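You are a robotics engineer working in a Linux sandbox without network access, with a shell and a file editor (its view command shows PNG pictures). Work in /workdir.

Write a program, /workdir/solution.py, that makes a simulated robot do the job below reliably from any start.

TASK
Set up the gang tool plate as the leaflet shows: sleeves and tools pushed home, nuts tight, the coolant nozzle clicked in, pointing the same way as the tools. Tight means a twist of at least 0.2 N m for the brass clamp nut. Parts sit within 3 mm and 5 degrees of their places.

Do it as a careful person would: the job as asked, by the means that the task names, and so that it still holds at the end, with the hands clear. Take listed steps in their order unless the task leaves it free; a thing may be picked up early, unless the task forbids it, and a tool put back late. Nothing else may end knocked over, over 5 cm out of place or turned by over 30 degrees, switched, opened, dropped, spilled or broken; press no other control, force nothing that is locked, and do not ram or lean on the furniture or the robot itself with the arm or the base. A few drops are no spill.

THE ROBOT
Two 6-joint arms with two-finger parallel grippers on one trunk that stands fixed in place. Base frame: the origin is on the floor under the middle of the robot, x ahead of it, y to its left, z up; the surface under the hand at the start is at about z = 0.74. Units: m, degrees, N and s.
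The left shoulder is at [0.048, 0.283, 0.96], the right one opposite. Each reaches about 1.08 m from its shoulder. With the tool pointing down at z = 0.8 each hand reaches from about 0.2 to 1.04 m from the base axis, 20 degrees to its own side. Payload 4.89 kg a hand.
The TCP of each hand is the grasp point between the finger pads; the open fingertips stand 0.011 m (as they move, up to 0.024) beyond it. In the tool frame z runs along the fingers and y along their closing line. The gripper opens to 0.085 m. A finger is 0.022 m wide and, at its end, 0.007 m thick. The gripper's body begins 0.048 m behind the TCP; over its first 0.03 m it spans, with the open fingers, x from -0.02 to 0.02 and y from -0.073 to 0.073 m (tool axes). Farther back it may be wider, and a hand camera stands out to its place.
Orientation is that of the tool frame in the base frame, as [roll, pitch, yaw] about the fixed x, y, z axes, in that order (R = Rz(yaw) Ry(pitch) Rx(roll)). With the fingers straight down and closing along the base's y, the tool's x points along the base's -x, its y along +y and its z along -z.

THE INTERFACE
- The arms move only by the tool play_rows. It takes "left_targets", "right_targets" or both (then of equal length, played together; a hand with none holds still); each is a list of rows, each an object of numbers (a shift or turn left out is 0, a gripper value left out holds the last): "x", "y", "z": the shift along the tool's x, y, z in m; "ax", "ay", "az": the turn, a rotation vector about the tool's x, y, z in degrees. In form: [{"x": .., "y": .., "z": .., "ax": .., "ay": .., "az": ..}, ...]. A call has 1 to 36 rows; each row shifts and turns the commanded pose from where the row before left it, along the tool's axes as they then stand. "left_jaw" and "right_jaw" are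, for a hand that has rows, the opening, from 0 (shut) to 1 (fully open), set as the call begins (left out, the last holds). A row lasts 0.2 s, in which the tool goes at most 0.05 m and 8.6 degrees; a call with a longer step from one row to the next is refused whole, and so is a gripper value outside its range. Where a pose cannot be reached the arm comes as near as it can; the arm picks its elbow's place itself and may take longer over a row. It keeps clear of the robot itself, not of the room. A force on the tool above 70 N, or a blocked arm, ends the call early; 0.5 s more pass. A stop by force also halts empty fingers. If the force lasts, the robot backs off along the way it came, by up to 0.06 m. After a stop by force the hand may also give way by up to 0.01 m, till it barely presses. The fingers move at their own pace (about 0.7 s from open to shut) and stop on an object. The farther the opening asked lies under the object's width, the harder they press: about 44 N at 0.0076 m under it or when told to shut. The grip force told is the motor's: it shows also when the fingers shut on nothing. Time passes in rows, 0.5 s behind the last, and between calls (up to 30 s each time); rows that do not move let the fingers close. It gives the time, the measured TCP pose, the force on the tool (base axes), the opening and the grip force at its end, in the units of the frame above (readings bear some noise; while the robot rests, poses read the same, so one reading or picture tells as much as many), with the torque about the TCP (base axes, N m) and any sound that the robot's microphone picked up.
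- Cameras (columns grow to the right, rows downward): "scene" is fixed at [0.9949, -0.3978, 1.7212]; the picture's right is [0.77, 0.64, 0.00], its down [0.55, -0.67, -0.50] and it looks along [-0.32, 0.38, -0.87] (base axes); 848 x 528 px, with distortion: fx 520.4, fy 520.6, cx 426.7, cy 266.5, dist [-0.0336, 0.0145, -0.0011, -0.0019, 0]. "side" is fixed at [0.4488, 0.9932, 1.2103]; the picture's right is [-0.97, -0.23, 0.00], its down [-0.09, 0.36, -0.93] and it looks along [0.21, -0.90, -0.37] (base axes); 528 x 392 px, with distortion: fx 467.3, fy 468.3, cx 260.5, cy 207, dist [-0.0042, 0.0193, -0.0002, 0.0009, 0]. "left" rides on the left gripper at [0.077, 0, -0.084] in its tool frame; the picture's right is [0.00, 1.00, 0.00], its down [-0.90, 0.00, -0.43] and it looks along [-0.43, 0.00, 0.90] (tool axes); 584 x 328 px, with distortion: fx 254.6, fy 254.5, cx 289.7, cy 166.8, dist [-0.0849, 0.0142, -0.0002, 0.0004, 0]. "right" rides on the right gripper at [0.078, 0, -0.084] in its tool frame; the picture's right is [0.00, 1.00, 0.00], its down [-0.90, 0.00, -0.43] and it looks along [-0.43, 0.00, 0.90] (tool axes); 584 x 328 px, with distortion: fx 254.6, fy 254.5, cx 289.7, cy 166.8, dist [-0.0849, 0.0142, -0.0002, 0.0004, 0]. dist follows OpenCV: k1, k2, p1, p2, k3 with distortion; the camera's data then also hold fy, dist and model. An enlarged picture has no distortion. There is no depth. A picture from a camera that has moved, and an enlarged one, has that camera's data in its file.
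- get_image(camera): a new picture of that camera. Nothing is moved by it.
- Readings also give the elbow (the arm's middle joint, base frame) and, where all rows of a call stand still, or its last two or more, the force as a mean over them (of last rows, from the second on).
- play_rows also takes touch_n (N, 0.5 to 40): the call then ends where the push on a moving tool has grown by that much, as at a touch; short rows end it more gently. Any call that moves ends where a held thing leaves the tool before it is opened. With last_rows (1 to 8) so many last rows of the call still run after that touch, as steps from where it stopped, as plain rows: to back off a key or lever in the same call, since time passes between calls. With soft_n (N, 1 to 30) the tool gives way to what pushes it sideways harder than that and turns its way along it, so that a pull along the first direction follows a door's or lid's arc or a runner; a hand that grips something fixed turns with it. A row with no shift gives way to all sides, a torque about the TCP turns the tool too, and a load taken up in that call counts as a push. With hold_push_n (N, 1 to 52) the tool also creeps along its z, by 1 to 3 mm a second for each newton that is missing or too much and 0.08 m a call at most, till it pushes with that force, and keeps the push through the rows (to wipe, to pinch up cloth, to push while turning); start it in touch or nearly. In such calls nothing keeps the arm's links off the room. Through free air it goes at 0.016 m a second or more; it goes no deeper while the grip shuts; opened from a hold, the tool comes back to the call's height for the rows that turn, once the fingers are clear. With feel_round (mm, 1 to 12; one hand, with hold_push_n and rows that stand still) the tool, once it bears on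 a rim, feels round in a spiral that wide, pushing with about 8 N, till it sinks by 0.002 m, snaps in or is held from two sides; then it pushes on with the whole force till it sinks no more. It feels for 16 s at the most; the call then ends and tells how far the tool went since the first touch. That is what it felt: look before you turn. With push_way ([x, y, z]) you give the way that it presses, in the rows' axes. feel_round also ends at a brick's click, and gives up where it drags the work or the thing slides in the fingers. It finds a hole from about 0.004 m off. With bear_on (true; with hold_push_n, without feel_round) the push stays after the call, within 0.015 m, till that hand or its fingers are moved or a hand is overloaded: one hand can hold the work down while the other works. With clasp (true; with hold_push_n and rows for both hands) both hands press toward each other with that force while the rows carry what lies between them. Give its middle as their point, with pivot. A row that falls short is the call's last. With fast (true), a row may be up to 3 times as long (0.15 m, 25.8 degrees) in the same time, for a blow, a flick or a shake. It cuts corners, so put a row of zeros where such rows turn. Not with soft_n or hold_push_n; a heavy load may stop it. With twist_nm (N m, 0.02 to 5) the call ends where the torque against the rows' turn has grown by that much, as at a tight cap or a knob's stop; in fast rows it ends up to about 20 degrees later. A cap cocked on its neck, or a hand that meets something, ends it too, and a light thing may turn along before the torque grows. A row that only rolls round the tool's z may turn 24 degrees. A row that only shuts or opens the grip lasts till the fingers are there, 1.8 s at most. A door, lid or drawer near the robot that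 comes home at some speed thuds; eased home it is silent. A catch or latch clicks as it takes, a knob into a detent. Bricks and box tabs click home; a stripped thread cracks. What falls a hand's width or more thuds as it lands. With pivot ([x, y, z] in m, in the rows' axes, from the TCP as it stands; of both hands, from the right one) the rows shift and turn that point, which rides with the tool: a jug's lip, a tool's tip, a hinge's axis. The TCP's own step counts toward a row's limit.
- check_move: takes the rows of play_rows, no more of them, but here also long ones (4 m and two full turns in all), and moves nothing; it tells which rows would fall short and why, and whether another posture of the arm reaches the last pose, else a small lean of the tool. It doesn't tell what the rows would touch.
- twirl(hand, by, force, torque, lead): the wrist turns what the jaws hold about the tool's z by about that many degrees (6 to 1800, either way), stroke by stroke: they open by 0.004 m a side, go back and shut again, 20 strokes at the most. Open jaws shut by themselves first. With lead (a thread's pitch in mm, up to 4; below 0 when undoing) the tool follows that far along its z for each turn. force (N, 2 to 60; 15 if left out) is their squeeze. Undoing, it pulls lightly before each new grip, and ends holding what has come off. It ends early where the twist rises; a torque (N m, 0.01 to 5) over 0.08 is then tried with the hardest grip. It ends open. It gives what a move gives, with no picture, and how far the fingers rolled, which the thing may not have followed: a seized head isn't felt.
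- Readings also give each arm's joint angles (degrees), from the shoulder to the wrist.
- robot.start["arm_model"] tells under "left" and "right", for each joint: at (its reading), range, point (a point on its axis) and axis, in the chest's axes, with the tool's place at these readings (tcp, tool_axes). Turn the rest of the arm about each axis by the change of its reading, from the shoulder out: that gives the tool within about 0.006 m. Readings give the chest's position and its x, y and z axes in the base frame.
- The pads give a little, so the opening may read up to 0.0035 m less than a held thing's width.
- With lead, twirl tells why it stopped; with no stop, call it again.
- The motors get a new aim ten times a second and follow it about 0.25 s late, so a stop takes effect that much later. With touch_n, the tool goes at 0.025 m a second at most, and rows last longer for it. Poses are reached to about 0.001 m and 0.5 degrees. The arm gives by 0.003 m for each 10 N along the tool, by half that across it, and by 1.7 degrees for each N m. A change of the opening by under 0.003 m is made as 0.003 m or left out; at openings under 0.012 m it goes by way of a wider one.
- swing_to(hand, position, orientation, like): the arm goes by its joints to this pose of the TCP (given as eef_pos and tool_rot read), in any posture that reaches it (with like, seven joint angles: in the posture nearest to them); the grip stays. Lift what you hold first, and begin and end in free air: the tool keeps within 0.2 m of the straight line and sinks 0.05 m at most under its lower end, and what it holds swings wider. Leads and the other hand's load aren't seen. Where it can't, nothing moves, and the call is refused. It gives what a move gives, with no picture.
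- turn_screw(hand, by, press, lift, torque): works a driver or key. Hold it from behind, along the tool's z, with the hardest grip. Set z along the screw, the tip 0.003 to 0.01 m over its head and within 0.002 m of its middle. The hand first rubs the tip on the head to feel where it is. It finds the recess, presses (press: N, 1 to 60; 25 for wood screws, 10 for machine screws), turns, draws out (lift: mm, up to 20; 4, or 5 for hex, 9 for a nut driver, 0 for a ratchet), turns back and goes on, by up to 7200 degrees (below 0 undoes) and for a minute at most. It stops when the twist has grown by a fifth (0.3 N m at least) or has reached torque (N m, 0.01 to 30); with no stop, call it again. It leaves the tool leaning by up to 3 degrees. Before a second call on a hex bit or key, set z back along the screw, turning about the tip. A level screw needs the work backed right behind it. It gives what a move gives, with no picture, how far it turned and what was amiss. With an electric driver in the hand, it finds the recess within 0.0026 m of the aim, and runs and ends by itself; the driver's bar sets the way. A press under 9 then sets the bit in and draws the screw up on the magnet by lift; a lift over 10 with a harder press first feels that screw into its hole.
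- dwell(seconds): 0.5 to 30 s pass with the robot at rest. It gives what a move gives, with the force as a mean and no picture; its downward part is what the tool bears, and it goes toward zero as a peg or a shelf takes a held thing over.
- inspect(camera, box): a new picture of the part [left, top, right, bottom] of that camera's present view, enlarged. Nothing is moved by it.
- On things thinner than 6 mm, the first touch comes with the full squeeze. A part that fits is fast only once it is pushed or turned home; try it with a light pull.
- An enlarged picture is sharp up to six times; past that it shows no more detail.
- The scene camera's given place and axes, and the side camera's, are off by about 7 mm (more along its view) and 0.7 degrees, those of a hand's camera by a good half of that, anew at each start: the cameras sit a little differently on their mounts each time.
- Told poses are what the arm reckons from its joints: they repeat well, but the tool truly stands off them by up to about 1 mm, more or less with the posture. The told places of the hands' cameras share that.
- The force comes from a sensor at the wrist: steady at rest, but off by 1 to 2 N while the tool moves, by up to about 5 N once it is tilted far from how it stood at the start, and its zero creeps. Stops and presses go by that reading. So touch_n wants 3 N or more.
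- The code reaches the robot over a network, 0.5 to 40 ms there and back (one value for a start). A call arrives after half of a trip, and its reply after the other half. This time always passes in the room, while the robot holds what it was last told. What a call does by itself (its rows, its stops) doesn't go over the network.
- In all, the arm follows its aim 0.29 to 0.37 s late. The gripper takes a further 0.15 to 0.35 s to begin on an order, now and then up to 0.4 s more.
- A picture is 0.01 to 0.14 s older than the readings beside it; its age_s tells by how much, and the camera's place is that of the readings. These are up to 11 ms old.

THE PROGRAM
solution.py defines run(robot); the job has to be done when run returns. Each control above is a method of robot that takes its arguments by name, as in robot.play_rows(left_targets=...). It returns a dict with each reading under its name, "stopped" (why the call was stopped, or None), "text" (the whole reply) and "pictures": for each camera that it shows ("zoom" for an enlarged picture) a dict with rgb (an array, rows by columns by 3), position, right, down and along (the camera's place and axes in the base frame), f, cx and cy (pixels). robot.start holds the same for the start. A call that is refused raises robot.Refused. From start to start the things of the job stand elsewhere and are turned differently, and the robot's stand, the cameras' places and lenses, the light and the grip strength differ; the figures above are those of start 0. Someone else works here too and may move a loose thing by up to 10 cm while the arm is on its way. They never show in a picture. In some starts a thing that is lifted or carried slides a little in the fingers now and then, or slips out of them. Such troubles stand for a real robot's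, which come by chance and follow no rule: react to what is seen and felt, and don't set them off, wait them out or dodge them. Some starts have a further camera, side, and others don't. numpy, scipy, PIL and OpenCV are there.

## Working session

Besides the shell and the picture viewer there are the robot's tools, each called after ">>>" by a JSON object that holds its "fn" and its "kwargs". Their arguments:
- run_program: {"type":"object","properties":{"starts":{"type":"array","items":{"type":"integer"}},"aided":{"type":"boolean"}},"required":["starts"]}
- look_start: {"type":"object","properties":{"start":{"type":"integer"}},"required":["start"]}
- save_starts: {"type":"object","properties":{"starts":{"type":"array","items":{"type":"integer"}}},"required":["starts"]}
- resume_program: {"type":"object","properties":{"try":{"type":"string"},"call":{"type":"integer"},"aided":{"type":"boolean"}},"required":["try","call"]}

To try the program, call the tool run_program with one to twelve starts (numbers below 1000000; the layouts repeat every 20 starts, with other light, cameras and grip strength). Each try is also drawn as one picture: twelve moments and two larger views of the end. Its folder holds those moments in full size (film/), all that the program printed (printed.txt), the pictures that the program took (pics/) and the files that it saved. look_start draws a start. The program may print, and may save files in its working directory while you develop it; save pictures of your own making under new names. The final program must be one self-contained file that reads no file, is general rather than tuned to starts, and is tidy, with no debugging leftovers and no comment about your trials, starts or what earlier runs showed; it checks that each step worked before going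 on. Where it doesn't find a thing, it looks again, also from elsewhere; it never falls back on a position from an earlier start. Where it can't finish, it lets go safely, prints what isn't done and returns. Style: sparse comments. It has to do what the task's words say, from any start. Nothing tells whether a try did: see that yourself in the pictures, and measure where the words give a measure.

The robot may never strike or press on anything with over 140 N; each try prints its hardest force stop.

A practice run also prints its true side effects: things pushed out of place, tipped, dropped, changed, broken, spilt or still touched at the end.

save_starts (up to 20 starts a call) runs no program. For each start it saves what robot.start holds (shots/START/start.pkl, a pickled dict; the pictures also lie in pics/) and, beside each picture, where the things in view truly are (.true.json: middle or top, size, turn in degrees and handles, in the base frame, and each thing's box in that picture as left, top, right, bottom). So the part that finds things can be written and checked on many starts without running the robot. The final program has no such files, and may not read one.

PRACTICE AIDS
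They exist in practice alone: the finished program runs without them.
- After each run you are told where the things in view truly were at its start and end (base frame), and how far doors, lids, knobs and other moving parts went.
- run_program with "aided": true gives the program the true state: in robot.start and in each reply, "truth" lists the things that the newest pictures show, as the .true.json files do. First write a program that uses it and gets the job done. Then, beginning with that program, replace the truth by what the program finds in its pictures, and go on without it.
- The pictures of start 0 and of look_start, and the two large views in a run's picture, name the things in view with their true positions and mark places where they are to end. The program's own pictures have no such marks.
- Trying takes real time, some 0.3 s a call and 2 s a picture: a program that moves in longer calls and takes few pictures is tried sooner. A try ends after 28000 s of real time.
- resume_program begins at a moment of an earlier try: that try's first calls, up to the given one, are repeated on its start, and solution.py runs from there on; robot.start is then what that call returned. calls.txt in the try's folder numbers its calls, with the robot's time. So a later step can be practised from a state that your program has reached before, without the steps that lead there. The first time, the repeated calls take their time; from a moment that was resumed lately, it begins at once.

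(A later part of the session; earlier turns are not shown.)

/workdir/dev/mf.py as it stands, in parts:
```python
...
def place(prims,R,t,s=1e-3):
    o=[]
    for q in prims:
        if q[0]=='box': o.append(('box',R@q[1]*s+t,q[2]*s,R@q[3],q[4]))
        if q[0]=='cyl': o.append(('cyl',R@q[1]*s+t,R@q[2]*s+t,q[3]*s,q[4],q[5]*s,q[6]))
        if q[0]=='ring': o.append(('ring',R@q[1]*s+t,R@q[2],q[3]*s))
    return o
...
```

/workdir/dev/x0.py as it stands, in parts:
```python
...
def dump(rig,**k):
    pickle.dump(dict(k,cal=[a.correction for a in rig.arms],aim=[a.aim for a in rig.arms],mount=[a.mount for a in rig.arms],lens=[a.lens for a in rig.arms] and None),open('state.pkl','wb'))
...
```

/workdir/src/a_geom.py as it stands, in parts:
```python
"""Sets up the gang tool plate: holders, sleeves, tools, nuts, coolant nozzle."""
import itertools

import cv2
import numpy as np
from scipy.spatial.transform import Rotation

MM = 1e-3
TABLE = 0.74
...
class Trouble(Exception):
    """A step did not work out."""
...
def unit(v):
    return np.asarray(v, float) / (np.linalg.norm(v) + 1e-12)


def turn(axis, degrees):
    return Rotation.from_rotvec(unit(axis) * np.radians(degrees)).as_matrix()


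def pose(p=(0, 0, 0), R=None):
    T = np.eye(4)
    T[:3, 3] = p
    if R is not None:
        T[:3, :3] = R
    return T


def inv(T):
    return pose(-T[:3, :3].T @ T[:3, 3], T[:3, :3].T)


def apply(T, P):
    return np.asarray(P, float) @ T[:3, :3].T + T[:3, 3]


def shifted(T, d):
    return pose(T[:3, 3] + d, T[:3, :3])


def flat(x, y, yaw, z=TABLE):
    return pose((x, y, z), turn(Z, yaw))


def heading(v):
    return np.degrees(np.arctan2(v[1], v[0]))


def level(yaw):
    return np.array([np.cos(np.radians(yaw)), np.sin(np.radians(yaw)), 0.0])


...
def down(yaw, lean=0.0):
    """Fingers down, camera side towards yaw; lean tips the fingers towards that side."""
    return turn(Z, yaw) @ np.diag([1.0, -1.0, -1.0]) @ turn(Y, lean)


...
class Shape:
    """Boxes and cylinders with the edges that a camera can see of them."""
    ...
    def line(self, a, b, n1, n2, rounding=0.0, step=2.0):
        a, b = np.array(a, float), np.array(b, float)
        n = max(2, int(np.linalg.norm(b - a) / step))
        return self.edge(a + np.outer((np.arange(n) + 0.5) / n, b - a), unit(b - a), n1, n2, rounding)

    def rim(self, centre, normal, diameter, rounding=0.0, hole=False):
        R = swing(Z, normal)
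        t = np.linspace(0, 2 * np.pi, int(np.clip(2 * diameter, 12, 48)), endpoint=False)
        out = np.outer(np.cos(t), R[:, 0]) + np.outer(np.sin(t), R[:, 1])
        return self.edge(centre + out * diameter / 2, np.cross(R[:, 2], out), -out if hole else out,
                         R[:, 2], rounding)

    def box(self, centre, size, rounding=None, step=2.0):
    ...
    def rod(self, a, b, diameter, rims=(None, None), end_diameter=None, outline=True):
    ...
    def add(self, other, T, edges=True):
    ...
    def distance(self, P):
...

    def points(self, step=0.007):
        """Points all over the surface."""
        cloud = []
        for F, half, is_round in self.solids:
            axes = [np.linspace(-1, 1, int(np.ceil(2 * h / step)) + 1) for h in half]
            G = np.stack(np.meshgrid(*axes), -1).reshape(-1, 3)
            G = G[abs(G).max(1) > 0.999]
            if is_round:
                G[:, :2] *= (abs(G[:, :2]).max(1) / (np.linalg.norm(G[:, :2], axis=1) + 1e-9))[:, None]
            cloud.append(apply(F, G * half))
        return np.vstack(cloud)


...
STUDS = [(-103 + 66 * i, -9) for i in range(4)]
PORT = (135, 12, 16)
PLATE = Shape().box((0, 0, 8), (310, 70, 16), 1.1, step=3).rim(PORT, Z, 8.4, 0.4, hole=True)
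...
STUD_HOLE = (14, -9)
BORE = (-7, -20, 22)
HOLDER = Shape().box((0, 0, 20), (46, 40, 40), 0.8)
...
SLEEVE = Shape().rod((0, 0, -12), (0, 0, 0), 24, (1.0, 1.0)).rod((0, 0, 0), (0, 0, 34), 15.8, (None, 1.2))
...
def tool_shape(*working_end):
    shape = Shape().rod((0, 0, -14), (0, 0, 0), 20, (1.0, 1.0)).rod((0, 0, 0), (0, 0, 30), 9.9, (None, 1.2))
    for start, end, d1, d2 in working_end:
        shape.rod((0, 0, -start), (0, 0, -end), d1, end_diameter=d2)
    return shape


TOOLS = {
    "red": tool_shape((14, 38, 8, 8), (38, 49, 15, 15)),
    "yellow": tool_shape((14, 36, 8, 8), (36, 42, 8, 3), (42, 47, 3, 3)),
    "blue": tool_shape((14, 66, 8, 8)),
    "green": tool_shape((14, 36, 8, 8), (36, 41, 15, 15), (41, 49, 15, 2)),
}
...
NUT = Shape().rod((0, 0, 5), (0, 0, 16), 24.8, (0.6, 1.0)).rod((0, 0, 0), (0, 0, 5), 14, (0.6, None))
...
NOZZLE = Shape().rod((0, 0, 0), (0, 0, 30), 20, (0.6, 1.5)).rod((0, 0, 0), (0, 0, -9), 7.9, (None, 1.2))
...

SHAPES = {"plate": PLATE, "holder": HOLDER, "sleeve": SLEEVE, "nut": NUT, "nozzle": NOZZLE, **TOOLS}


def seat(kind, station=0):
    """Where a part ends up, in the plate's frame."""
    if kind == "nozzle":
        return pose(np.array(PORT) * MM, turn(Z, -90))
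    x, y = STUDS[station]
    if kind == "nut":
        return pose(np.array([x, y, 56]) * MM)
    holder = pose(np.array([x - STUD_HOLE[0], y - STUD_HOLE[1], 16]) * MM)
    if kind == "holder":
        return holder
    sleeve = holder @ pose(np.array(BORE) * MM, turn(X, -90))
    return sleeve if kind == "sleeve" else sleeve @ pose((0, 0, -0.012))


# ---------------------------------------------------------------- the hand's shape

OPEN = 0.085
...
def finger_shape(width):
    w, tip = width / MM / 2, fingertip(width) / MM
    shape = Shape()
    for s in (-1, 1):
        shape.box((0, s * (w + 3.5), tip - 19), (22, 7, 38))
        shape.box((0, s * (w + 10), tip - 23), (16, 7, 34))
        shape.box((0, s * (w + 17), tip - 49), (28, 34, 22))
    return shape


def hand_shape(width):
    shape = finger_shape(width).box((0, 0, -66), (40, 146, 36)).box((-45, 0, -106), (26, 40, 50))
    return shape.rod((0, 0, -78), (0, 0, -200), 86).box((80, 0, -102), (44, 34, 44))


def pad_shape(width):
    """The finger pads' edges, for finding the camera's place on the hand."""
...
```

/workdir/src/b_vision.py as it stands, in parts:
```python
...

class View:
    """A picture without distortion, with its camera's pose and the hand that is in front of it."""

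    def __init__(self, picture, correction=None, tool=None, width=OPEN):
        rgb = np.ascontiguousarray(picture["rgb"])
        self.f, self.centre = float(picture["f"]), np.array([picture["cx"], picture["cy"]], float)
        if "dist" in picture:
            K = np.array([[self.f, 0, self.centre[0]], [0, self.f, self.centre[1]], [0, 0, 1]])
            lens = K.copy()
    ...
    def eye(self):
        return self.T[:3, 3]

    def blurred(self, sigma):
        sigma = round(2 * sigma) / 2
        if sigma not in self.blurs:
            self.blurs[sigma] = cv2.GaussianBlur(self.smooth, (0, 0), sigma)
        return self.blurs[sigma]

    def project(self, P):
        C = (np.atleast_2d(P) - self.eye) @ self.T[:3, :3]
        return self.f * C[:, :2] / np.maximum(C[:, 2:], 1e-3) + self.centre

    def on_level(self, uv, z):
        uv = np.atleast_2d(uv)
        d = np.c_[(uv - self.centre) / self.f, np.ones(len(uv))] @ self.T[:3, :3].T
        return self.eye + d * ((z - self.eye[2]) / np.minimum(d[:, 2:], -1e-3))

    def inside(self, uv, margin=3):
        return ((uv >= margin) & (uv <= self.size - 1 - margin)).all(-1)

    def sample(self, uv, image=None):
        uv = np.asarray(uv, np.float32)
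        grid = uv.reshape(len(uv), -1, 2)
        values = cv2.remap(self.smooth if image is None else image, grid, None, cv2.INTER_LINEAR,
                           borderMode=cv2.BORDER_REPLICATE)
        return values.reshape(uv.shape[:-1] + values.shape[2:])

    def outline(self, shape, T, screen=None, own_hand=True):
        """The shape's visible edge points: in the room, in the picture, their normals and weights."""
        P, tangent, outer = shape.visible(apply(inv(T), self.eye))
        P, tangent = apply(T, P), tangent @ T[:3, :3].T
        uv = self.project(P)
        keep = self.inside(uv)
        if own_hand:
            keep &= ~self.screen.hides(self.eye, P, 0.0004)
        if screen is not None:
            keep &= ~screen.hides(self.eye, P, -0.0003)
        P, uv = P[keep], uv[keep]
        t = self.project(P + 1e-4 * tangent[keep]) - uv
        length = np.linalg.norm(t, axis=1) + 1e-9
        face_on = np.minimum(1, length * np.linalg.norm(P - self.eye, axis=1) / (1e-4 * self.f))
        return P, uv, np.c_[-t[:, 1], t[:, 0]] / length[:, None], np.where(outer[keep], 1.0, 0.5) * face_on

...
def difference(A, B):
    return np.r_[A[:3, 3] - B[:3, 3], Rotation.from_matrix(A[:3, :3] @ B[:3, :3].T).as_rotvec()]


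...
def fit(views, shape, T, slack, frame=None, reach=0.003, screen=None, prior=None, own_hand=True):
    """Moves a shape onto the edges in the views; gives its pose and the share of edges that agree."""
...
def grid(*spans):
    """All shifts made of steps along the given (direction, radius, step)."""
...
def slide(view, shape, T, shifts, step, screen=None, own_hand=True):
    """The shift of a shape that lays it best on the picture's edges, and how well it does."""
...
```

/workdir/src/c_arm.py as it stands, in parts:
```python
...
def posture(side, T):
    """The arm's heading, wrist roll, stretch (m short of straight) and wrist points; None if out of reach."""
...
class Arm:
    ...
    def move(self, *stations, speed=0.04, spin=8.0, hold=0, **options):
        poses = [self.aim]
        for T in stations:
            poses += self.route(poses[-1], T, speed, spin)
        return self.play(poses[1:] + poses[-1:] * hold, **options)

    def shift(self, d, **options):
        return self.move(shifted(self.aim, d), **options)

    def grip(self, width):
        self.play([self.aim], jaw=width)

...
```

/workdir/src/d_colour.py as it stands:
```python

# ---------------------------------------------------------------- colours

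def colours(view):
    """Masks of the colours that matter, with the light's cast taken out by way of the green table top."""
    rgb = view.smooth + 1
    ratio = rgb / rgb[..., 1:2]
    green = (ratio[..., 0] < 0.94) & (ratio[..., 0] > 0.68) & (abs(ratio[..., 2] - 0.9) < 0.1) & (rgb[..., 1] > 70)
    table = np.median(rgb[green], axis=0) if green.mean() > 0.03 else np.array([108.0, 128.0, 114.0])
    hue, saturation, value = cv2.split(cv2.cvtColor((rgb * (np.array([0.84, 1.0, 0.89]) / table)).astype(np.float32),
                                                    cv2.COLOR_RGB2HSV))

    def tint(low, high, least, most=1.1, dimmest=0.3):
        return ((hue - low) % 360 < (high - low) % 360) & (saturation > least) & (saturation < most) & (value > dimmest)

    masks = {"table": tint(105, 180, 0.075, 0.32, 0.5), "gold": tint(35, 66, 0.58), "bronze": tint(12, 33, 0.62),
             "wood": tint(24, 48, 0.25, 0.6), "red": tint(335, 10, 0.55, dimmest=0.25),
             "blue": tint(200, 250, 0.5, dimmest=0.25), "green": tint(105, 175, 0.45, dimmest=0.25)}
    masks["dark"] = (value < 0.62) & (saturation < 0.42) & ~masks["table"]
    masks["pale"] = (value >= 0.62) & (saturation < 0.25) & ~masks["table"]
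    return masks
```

View /workdir/v/a.png

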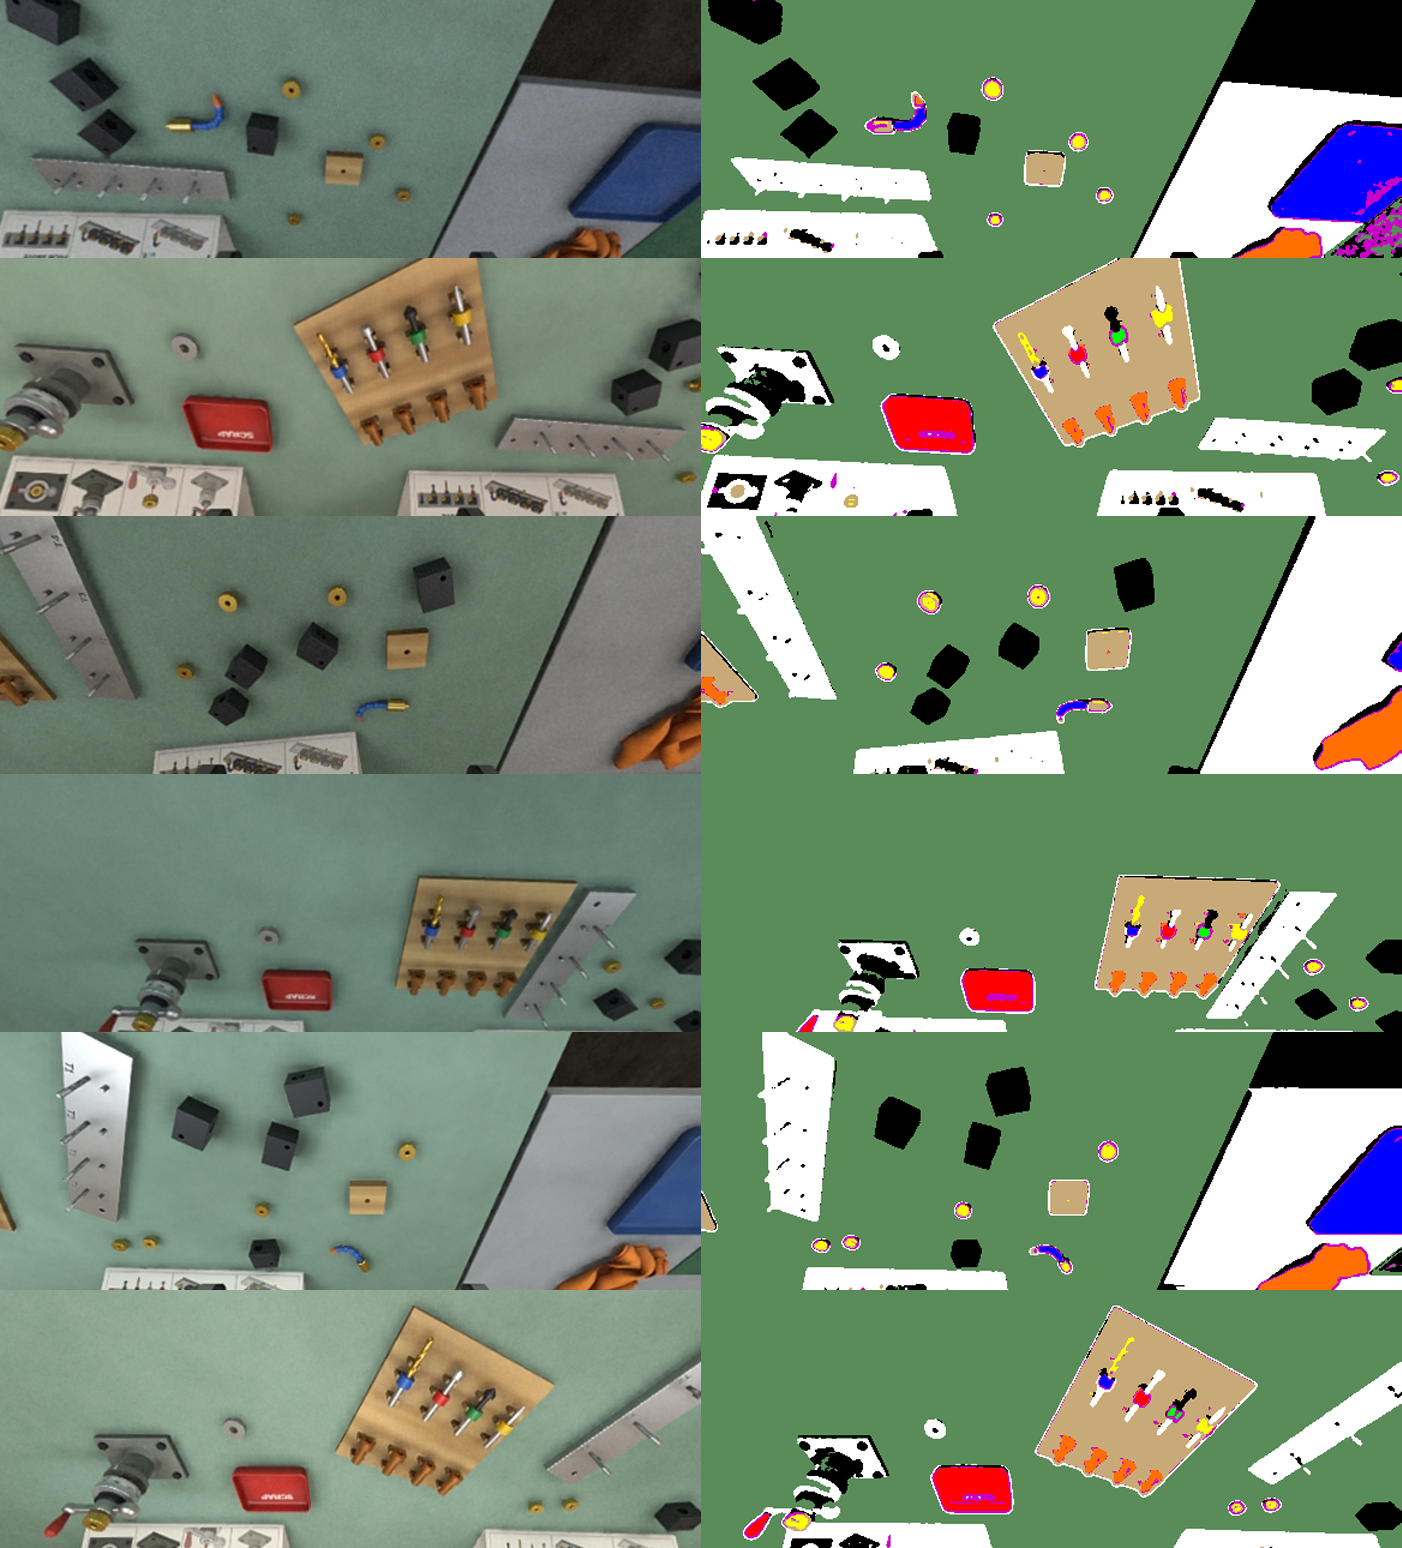

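```bash
cd /workdir; python3 - <<'E'
s=open('src/a_geom.py').read()
s=s.replace("import itertools\n\nimport cv2\nimport numpy as np\n","import functools\nimport itertools\n\nimport cv2\nimport numpy as np\n")
s=s.replace("    return Rotation.from_rotvec(unit(axis) * np.radians(degrees)).as_matrix()","    return cv2.Rodrigues(unit(axis) * np.radians(degrees))[0]")
s=s.replace("t = np.linspace(0, 2 * np.pi, int(np.clip(2 * diameter, 12, 48)), endpoint=False)","t = np.linspace(0, 2 * np.pi, 48 if hole else int(np.clip(2 * diameter, 12, 48)), endpoint=False)")
s=s.replace('''    def points(self, step=0.007):''','''    def corners(self):
        """For each solid, points whose hull encloses it."""
        ring = np.array([level(a) * 1.04 + s * Z for a in range(0, 360, 30) for s in (-1, 1)])
        cube = np.array(list(itertools.product((-1, 1), repeat=3)))
        return [apply(F, (ring if is_round else cube) * half) for F, half, is_round in self.solids]

    def hull(self):
        return np.vstack(self.corners())

    def points(self, step=0.007):''')
s=s.replace('''"red": tool_shape((14, 38, 8, 8), (38, 49, 15, 15))''','''"red": tool_shape((14, 42, 8, 8), (42, 50, 14, 14))''').replace('tool_shape((14, 66, 8, 8))','tool_shape((14, 67, 8, 8))')
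i=s.index('def seat('); j=s.index("# ---------------------------------------------------------------- the hand's shape")
s=s[:i]+'''CLOUDS = {kind: shape.points(0.005) for kind, shape in SHAPES.items()}

# Easel: the origin is the middle of the leaflet's lower edge, x points behind it.
LEAFLET = Shape().box((75, 0, 148.5), (150, 426, 297))
for _a, _b, _n in (((213, 0), (213, 297), Y), ((-213, 0), (-213, 297), -Y),
                   ((-213, 0), (213, 0), -Z), ((-213, 297), (213, 297), Z)):
    LEAFLET.line((0, *_a), (0, *_b), -X, _n, step=6)
EASEL = Shape().add(LEAFLET, pose(R=turn(Y, 26)))


def seat(kind, station=0, holder=None):
    """Where a part ends up, in the plate's frame; holder is where that station's holder sits."""
    if kind == "nozzle":
        return pose(np.array(PORT) * MM, turn(Z, -90))
    x, y = STUDS[station]
    if kind == "nut":
        return pose(np.array([x, y, 56]) * MM)
    if holder is None or kind == "holder":
        holder = pose(np.array([x - STUD_HOLE[0], y - STUD_HOLE[1], 16]) * MM)
    if kind == "holder":
        return holder
    sleeve = holder @ pose(np.array(BORE) * MM, turn(X, -90))
    return sleeve if kind == "sleeve" else sleeve @ pose((0, 0, -0.012))


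def lying(height, dip=0.0):
    return pose((0, 0, height), turn(Y, 90 + dip))


# The ways in which a part can lie on a level support, the usual one first.
RESTS = {
    "holder": [pose((0, 0, h), R) @ pose((0, 0, -0.02)) for R, h in (
        (np.eye(3), 0.02), (turn(X, 90), 0.02), (turn(X, -90), 0.02),
        (turn(Y, 90), 0.023), (turn(Y, -90), 0.023), (turn(Y, 180), 0.02))],
    "nut": [pose(), lying(0.0124), pose((0, 0, 0.016), turn(Y, 180))],
    "sleeve": [lying(0.0119, 6.9), pose((0, 0, 0.012)), pose((0, 0, 0.034), turn(Y, 180))],
    "nozzle": [lying(0.01) @ pose(R=turn(Z, roll)) for roll in (82, -82)],
    **{colour: [lying(0.01)] for colour in TOOLS},
}
CRADLE = lying(0.03)
BOARD = 0.01


'''+s[j:]
s=s.replace("        shape.box((0, s * (w + 3.5), tip - 19), (22, 7, 38))\n","        shape.box((0, s * (w + 3.5), tip - 20), (22, 7, 36)).box((0, s * (w + 3.5), tip - 2), (15, 7, 4))\n")
s=s.replace('NOZZLE, **TOOLS}\n\n\nCLOUDS','NOZZLE, **TOOLS}\nCLOUDS')
open('src/a_geom.py','w').write(s)

s=open('src/b_vision.py').read()
s=s.replace('''    def outline(self, shape''','''    def covered(self, shape, T, grow=0):
        """The pixels that a shape covers."""
        mask = np.zeros(self.rgb.shape[:2], np.uint8)
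        for corners in shape.corners():
            P = apply(T, corners)
            P = P[(P - self.eye) @ self.T[:3, 2] > 0.01]
            if len(P) > 2:
                cv2.fillConvexPoly(mask, cv2.convexHull(np.round(self.project(P)).astype(np.int32)), 1)
        return widened(mask, grow)

    def outline(self, shape''')
s=s.replace('''class View:''','''def widened(mask, cells):
    disc = cv2.getStructuringElement(cv2.MORPH_ELLIPSE, (2 * cells + 1, 2 * cells + 1))
    return cv2.dilate(mask.astype(np.uint8), disc) > 0


class View:''')
open('src/b_vision.py','w').write(s)

s=open('src/d_colour.py').read()
s=s.replace("# ---------------------------------------------------------------- colours","# ---------------------------------------------------------------- finding parts")
s=s.replace('"bronze": tint(12, 33, 0.62)','"bronze": tint(12, 35, 0.62)')
s+='''

# Each kind's colour, the middle of its coloured patch (mm), and the least and most half-width of that patch.
PATCHES = {
    "nozzle": ("blue", (11, 0, 66), 3, 13), "blue": ("blue", (0, 0, -7), 3, 15),
    "red": ("red", (0, 0, -7), 3, 15), "green": ("green", (0, 0, -7), 2.5, 15),
    "sleeve": ("bronze", (0, 0, 6), 5, 20), "nut": ("gold", (0, 0, 11), 4, 19),
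    "yellow": ("gold", (0, 0, -7), 4, 19), "holder": ("dark", (0, 0, 20), 14, 48),
}
PAINTED = {"nozzle": Shape(), "holder": HOLDER, "nut": NUT, "sleeve": SLEEVE,
           **{colour: Shape().rod((0, 0, -14), (0, 0, 0), 19) for colour in TOOLS}}
PAINTED["nozzle"].solids = [NOZZLE.solids[i] for i in (2, 4, 5, 6)]


class Part:
    def __init__(self, kind, T, floor=TABLE, cradled=False):
        self.kind, self.shape, self.T, self.floor, self.cradled = kind, SHAPES[kind], T, floor, cradled

    @property
    def middle(self):
        return apply(self.T, self.shape.hull().mean(0))

    @property
    def slack(self):
        """How far it may be from its reckoned pose, given that it rests on something."""
        tilt = 0.3 if self.cradled or self.kind in ("holder", "nut") else 2.5
        spins = self.kind != "holder" and abs(self.T[2, 2]) > 0.9
        return 10, 10, 0.4 if tilt < 1 else 0.8, tilt, tilt, 0.01 if spins else 8


def painted_share(view, masks, kind, T, hidden=None):
    """How much of a part's coloured patch shows that colour; None if too little of it is in view."""
    patch = view.covered(PAINTED[kind], T)
    shown = patch if hidden is None else patch & ~hidden
    if not view.inside(view.project(apply(T, PAINTED[kind].hull())), 0).all() or shown.sum() < 0.7 * patch.sum() + 9:
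        return None
    return masks[PATCHES[kind][0]][shown].mean()


def blotches(view, mask, least, most, ground, blind):
    """Middles of the patches of a mask that have a part's size, lie on the ground and are in full view."""
    mask = cv2.morphologyEx(mask.astype(np.uint8), cv2.MORPH_CLOSE, np.ones((3, 3), np.uint8))
    count, labels, stats, centres = cv2.connectedComponentsWithStats(mask)
    depth = cv2.distanceTransform(mask, cv2.DIST_L2, 3)
    for k in range(1, count):
        at = view.on_level(centres[k], TABLE + 0.015)[0]
        if stats[k, 4] < 12 or not (0.28 < at[0] < 1.15 and abs(at[1]) < 0.82):
            continue
        patch, scale = labels == k, view.f * MM / ((at - view.eye) @ view.T[:3, 2])
        if not least <= depth[patch].max() / scale <= most or (patch & blind).any():
            continue
        if ground[widened(patch, int(min(12 * scale, 25))) & ~widened(patch, 3)].mean() > 0.35:
            weight = cv2.GaussianBlur(patch.astype(np.float32), (0, 0), 14 * scale)
            yield view.on_level(cv2.minMaxLoc(weight)[3], TABLE + 0.015)[0]


def recognise(view, kind, at, floors, screen=None):
    """The best reading of the patch at this place as a part of this kind, and its score."""
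    shape, patch = SHAPES[kind], np.array(PATCHES[kind][1]) * MM
    masks, best = colours(view), (None, 0.0)
    shifts = grid((X, 0.014, 0.002), (Y, 0.014, 0.002))
    ways = [(rest, floor, False) for rest in RESTS[kind] for floor in floors]
    if TABLE + BOARD in floors and (kind == "sleeve" or kind in TOOLS):
        ways.insert(0, (CRADLE, TABLE, True))
    for rest, floor, cradled in ways:
        middle = apply(rest, patch)
        x, y, _ = view.on_level(view.project(at), floor + middle[2])[0]
        yaws = [0] if kind != "holder" and abs(rest[2, 2]) > 0.9 else range(0, 360, 10)
        tried = [slide(view, shape, flat(x, y, yaw, floor) @ shifted(rest, -middle * (1, 1, 0)), shifts, 0.002, screen)
                 for yaw in yaws]
        order = sorted(range(len(tried)), key=lambda k: -tried[k][1])
        for k in order[:3] + [k for k in order[3:12] if tried[k][1] >= max(tried[k - 1][1], tried[k - 35][1])][:3]:
            part = Part(kind, tried[k][0], floor, cradled)
            part.T, score = fit([view], shape, part.T, part.slack, screen=screen)
            score *= min(1.0, (painted_share(view, masks, kind, part.T) or 0.0) / 0.45)
            if score > best[1] + 0.02 * (best[0] is not None and rest is not ways[0][0]):
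                best = part, score
        if best[1] > (0.9 if kind == "holder" else 0.8):
            break
    return best
'''
open('src/d_colour.py','w').write(s)
E
cat > src/e_bench.py <<'E'


# ---------------------------------------------------------------- what is on the bench

CELL = 0.005
CELLS = np.stack(np.meshgrid(np.arange(0.22, 1.3, CELL), np.arange(-0.85, 0.87, CELL), [TABLE],
                             indexing="ij"), -1)[:, :, 0]
EASEL_CLOUD = EASEL.points(0.012)
EASEL_CLOUD = EASEL_CLOUD[EASEL_CLOUD[:, 2] > -0.001]


def share(layer, yaw, *boxes):
    """For each cell, the mean of a map over boxes (x0, x1, y0, y1 in mm) laid there at this yaw."""
    r = int(np.ceil(max(np.hypot(max(-b[0], b[1]), max(-b[2], b[3])) for b in boxes) * MM / CELL))
    i, j = np.mgrid[-r:r + 1, -r:r + 1] * CELL / MM
    c, s, _ = level(yaw)
    u, v = c * i + s * j, c * j - s * i
    kernel = np.any([(u >= x0) & (u <= x1) & (v >= y0) & (v <= y1) for x0, x1, y0, y1 in boxes], axis=0)
    return cv2.filter2D(layer.astype(np.float32), -1, (kernel / kernel.sum()).astype(np.float32),
                        borderType=cv2.BORDER_REPLICATE)


def peaks(merits, yaws, least, count):
    """The best places, well apart, in maps of merit for each yaw."""
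    merit, which = np.max(merits, axis=0), np.argmax(merits, axis=0)
    for _ in range(count):
        at = np.unravel_index(merit.argmax(), merit.shape)
        if merit[at] < least:
            return
        yield flat(*CELLS[at][:2], yaws[which[at]])
        merit[np.linalg.norm(CELLS - CELLS[at], axis=-1) < 0.3] = -1


def within(T, P, boxes):
    """Whether any of the points lies in one of the boxes (mm) of the frame T."""
    u, v, _ = apply(inv(T), P).T / MM
    return any(((u >= x0) & (u <= x1) & (v >= y0) & (v <= y1)).any() for x0, x1, y0, y1 in boxes)


class Hand:
    """The hand at some opening, with what it holds, for checks of room."""

    def __init__(self, width, load=None, G=None):
        self.shape = hand_shape(width)
        ends = finger_shape(width)
        self.body = np.vstack(self.shape.corners()[len(ends.solids):])
        if load is not None:
            self.shape.add(load, G, edges=False)
            ends.add(load, G, edges=False)
        self.ends = ends.hull()
        hull = self.shape.hull()
        self.low, self.high = hull.min(0) - 0.03, hull.max(0) + 0.03

    def room(self, arm, T, cloud, floor=0.0008):
        """The gap to the nearest obstacle, up to 2 cm; below zero where the pose can't be taken."""
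        stance = posture(arm.side, T)
        if stance is None or stance[3][:, 2].min() < TABLE + 0.12:
            return -1.0
        if apply(T, self.ends)[:, 2].min() < TABLE + floor or apply(T, self.body)[:, 2].min() < TABLE + floor + 0.008:
            return -1.0
        local = (cloud[:, :3] - T[:3, 3]) @ T[:3, :3]
        near = ((local > self.low) & (local < self.high)).all(1)
        gap = (self.shape.distance(local[near]) - cloud[near, 3]).min(initial=0.02)
        tall = cloud[cloud[:, 2] > stance[3][:, 2].min() - 0.09, :3]
        return min(gap, np.linalg.norm(tall[:, None] - stance[3], axis=-1).min(initial=1.0) - 0.07)


@functools.lru_cache(maxsize=64)
def empty_hand(width):
    return Hand(width)


def padded(P, pad):
    return np.c_[P, np.full(len(P), pad)]


class Bench:
    def __init__(self):
        self.plate = None
        self.mounted = {}           # (kind, station): pose on the plate
        self.loose = []
        self.easels = []
        self.free = np.zeros(CELLS.shape[:2], bool)
        self.fixed = np.zeros((0, 4))

    def seat(self, kind, station):
        return self.plate @ seat(kind, station, self.mounted.get(("holder", station)))

    def assembly(self, without=None):
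        shape = Shape().add(PLATE, np.eye(4))
        for (kind, station), T in self.mounted.items():
            if (kind, station) != without:
                shape.add(SHAPES[kind], T)
        return shape

    def screen(self, around, without=None, plate=True):
        """The known things that may hide something at this place."""
        shape = Shape()
        for part in self.loose:
            if part is not without and np.linalg.norm(part.T[:3, 3] - around) < 0.25:
                shape.add(part.shape, part.T, edges=False)
        if plate and self.plate is not None and np.linalg.norm(self.plate[:3, 3] - around) < 0.3:
            shape.add(self.assembly(), self.plate, edges=False)
        return shape

    def cloud(self, target=None, movable=True, plate=True):
        """Points on all obstacles, each with the gap that it asks for."""
        fixed = self.fixed
        if target is not None and (target.cradled or target.floor == TABLE + BOARD):
            fixed = fixed[(np.linalg.norm(fixed[:, :3] - target.middle, axis=1) > 0.075) | (fixed[:, 3] > 0)]
        clouds = [fixed] + [padded(apply(part.T, CLOUDS[part.kind]), 0.0025) for part in self.loose
                            if part is not target and (movable or part.cradled)]
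        if plate and self.plate is not None:
            clouds.append(padded(apply(self.plate, CLOUDS["plate"]), 0.0003))
            clouds += [padded(apply(self.plate @ T, CLOUDS[kind]), 0.0003) for (kind, _), T in self.mounted.items()]
        return np.vstack(clouds)

    def known_pixels(self, view, grow=3):
        things = [(part.shape, part.T) for part in self.loose] + [(EASEL, T) for T in self.easels]
        if self.plate is not None:
            things += [(SHAPES[kind], self.plate @ T) for (kind, _), T in self.mounted.items()]
        mask = np.zeros(view.rgb.shape[:2], bool)
        for shape, T in things:
            mask |= view.covered(shape, T)
        return widened(mask, grow)

    def chart(self, views):
        """Maps the free table top, the easels, the plate and all else from overlapping wide views."""
        def seen(masks):
            layer = np.zeros(CELLS.shape[:2], bool)
            for view, mask in zip(views, masks):
                uv = view.project(CELLS.reshape(-1, 3)).reshape(*layer.shape, 2)
                layer |= view.inside(uv) & (view.sample(uv, (mask & ~view.own_hand).astype(np.float32)) > 0.6)
            return layer

        masks = [colours(view) for view in views]
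        table = cv2.morphologyEx(seen(m["table"] for m in masks).astype(np.uint8), cv2.MORPH_OPEN, np.ones((2, 2))) > 0
        pale, wood = seen(m["pale"] for m in masks) & ~table, seen(m["wood"] for m in masks)
        self.find_easels(views, pale, table)
        self.find_plate(views, seen(~m["wood"] for m in masks) & ~table & (pale | ~wood))
        known = [self.known_pixels(view, 4) for view in views]
        if self.plate is not None:
            known = [mask | view.covered(PLATE, self.plate, 4) for view, mask in zip(views, known)]
        other = seen(~mask for mask in known) & ~table
        other = cv2.morphologyEx(other.astype(np.uint8), cv2.MORPH_OPEN, np.ones((3, 3))) > 0
        _, labels, stats, _ = cv2.connectedComponentsWithStats(table.astype(np.uint8))
        top = np.zeros(table.shape, np.uint8)
        cells = np.argwhere(labels == 1 + stats[1:, 4].argmax())
        cv2.fillConvexPoly(top, cv2.convexHull(cells[:, ::-1].astype(np.int32)), 1)
        self.free = (top > 0) & ~other
        clutter = CELLS[other & widened(top, 6)]
        clouds = [padded(clutter + height * Z, 0.0) for height in (0.014, 0.028)]
        for T in self.easels:
            clouds.append(padded(apply(T, EASEL_CLOUD), 0.008))
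            u, v, _ = np.moveaxis(apply(inv(T), CELLS), -1, 0)
            self.free &= ~((u > -0.005) & (abs(v) < 0.22))
        ahead = self.easels[0] if self.easels else flat(0, 0, 0)
        back = apply(inv(ahead), CELLS[top > 0])[:, 0].max()
        wall = grid((Y, 1.0, 0.025), (Z, 0.3, 0.025)) + (back + 0.005, 0, 0.3)
        self.fixed = np.vstack(clouds + [padded(apply(ahead, wall), 0.01)])

    def find_easels(self, views, pale, table):
        yaws = np.arange(-36, 37, 3)
        merits = [share(pale, yaw, (5, 110, -205, 205)) - share(pale, yaw, (-25, -5, -205, 205))
                  + 0.5 * share(table, yaw, (-25, -5, -205, 205), (0, 40, 220, 240), (0, 40, -240, -220)) for yaw in yaws]
        self.easels = []
        for T in peaks(merits, yaws, 1.05, 2):
            if T[0, 3] > 0.65:
                showing = sorted(views, key=lambda view: -len(view.outline(EASEL, T)[0]))[:3]
                self.easels.append(fit(showing, EASEL, T, (8, 8, 0.1, 0.01, 0.01, 2), reach=0.01)[0])

    def find_plate(self, views, solid):
        yaws, shape, best = np.arange(0, 180, 3), self.assembly(), (None, 0.5)
        rim = [(-175, 175, 43, 60), (-175, 175, -60, -43), (163, 180, -43, 43), (-180, -163, -43, 43)]
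        merits = [share(solid, yaw, (-152, 152, -32, 32)) - 0.8 * share(solid, yaw, *rim) for yaw in yaws]
        guesses = [T @ pose(R=turn(Z, a)) for T in peaks(merits, yaws, 0.5, 3) for a in (0, 180)]
        for T in guesses + [self.plate] * (self.plate is not None):
            showing = sorted(views, key=lambda view: -view.outline(PLATE, T)[3].sum())[:3]
            found = []
            for view in showing:
                screen = self.screen(T[:3, 3], plate=False)
                moved = slide(view, shape, T, grid((X, 0.012, 0.002), (Y, 0.012, 0.002)), 0.002, screen)[0]
                found.append(fit([view], shape, moved, (8, 8, 1, 0.1, 0.1, 3), reach=0.005, screen=screen))
            score = np.mean([score for _, score in found])
            if score > best[1]:
                T = max(found, key=lambda f: f[1])[0]
                best = flat(T[0, 3], T[1, 3], heading(T[:3, 0])), score
        self.plate = best[0]
E
python3 - <<'E'
s=open('/workdir/src/b_vision.py').read()
s=s.replace('''    def blurred(self''','''    @functools.cached_property
    def own_hand(self):
        return self.covered(finger_shape(self.width).box((0, 0, -66), (40, 146, 36)), self.tool, 5)

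    def blurred(self''')
open('/workdir/src/b_vision.py','w').write(s)
E
cat > src/g_job.py <<'E'


# ---------------------------------------------------------------- looking

LOOKOUTS = (
    ((0.52, 0.48, 1.1, -20), (0.72, 0.48, 1.1, -20), (0.82, 0.4, 1.08, -8), (0.8, 0.12, 1.1, -8),
     (0.7, 0.1, 1.12, -20), (0.52, 0.12, 1.1, -22)),
    ((0.45, 0.3, 1.08, -25), (0.62, 0.6, 1.08, -12), (0.8, 0.55, 1.08, 0), (0.78, 0.27, 1.08, -15),
     (0.74, 0.0, 1.1, 0), (0.62, 0.28, 1.05, -25), (0.58, -0.02, 1.05, -25)),
)


class Eyes:
    def __init__(self, robot):
        self.rig, self.bench = Rig(robot), Bench()
        self.duds = []

    def scan(self, arm):
        """Brings the list of loose parts up to date from one wide view."""
        bench, view = self.bench, arm.view()
        masks, blind = colours(view), view.own_hand.copy()
        for part in list(bench.loose):
            hidden = view.own_hand | view.covered(bench.screen(part.T[:3, 3], part), np.eye(4))
            shown = painted_share(view, masks, part.kind, part.T, hidden)
            if shown is not None and shown < 0.2:
                bench.loose.remove(part)
        blind[:2], blind[-2:], blind[:, :2], blind[:, -2:] = True, True, True, True
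        plate = bench.plate is not None and view.covered(PLATE, bench.plate)
        for colour in ("blue", "red", "green", "bronze", "gold", "dark"):
            kinds = [kind for kind, patch in PATCHES.items() if patch[0] == colour]
            sizes = min(PATCHES[kind][2] for kind in kinds), max(PATCHES[kind][3] for kind in kinds)
            tried = []
            while len(tried) < 8:
                known = bench.known_pixels(view)
                places = [at for at in blotches(view, masks[colour] & ~known & ~view.own_hand, *sizes,
                                                masks["table"] | masks["wood"] | plate | known, widened(blind, 2))
                          if all(np.linalg.norm(at - p) > 0.015 for p in tried)
                          and sum(np.linalg.norm(at - p) < 0.02 for p in self.duds) < 3]
                if not places:
                    break
                tried.append(places[0])
                if not self.identify(arm, kinds, places[0]):
                    self.duds.append(places[0])
        return view

    def identify(self, arm, kinds, at):
        bench, radius = self.bench, 0.045 if kinds in (["holder"], ["sleeve"]) else 0.075
        view = arm.view([at + radius * level(a) for a in range(0, 360, 45)])
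        around = view.project([at + 0.03 * level(a) for a in range(0, 360, 10)])
        masks = colours(view)
        floors = [floor for floor, colour in ((TABLE + BOARD, "wood"), (TABLE, "table"))
                  if view.sample(around, masks[colour].astype(np.float32)).mean() > 0.2]
        if bench.plate is not None and within(bench.plate, [at], [(-165, 165, -45, 45)]):
            floors.append(TABLE + 0.016)
        part, score = max((recognise(view, kind, at, floors or [TABLE], bench.screen(at)) for kind in kinds),
                          key=lambda found: found[1])
        LOG("identify", view, part, score, at, kinds)
        if score < 0.6:
            return False
        bench.loose = [p for p in bench.loose if np.linalg.norm(p.middle - part.middle) > 0.018
                       and not (p.kind == part.kind and p.kind not in ("holder", "sleeve", "nut"))] + [part]
        return True

    def calibrate(self, arm):
        for x, y in ((0.5, 0.3), (0.55, 0.1), (0.65, 0.35)):
            arm.move(pose((x, y * arm.side, 1.1), down(180, -10)))
            views = []
            for width in (0.02, 0.05, OPEN):
                arm.grip(width)
                views.append(arm.view(apply(arm.pose, pad_shape(width).edges[:, :3])))
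            correction = calibrate(views)
            if correction is not None:
                arm.correction = correction
                return
        raise Trouble(f"the {arm.name} camera doesn't make out the fingers")
E
cat > dev/hook.py <<'E'
import pickle, os
DBG={'n':0}
LOGF=open('log.txt','w')
def say(*a): print(*a,file=LOGF,flush=True)
def fmt(T): return str(np.round(T[:3,3]*1e3,1))+str(np.round(Rotation.from_matrix(T[:3,:3]).as_euler('xyz',degrees=True),1))
np.set_printoptions(suppress=True,linewidth=200)
def save_view(view,tag='v',**k):
    DBG['n']+=1; name='%03d_%s'%(DBG['n'],tag)
    d={k:v for k,v in view.__dict__.items() if k not in('smooth','screen','blurs','own_hand')}
    d['rgb']=cv2.imencode('.png',d['rgb'])[1]; d['extra']=k
    pickle.dump(d,open(name+'.pkl','wb'))
    return name
def LOG(tag,view,part,score,at,kinds):
    n=save_view(view,tag,part=part and (part.kind,part.T,part.floor,part.cradled),at=at,kinds=kinds,score=score)
    say(n,kinds,at.round(3),part and (part.kind,fmt(part.T),part.floor,part.cradled),round(score,2))
E
cat > dev/main_survey.py <<'E'
def run(robot):
    E=Eyes(robot); V=[]
    pickle.dump(robot.start.get('truth'),open('truth.pkl','wb'))
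    for arm in E.rig.arms: arm.shift([0,0,1.1-arm.aim[2,3]]); arm.move(pose((0.45,0.55*arm.side,1.1),down(180)))
    for arm in E.rig.arms:
        E.calibrate(arm); say(fmt(arm.correction))
        for x,y,z,lean in LOOKOUTS[0]:
            arm.move(pose((x,y*arm.side,z),down(180,lean))); say(difference(arm.pose,arm.aim).round(3)); V.append(E.scan(arm)); save_view(V[-1],'wide')
        arm.move(pose((0.45,0.55*arm.side,1.1),down(180)))
    E.bench.chart(V)
    pickle.dump([(p.kind,p.T,p.floor,p.cradled) for p in E.bench.loose],open('loose.pkl','wb'))
    print(sorted(p.kind[:3] for p in E.bench.loose),E.bench.plate is not None and fmt(E.bench.plate),len(E.bench.easels))
E
cat src/[a-y]_*.py dev/hook.py dev/main_survey.py > solution.py; python3 -c "
exec(open('solution.py').read())
print(len(EASEL_CLOUD),{k:len(v) for k,v in CLOUDS.items()},RESTS['nozzle'][0].round(2))"; rm -f log.txt; df -h /workdir | tail -1
```

```text
2625 {'plate': 2974, 'holder': 450, 'sleeve': 258, 'nut': 144, 'nozzle': 444, 'red': 242, 'yellow': 224, 'blue': 238, 'green': 248} [[ 0.   -0.    1.    0.  ]
 [ 0.99  0.14  0.    0.  ]
 [-0.14  0.99  0.    0.01]
 [ 0.    0.    0.    1.  ]]
/dev/vda        252G  1.8G   80G   3% /
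```

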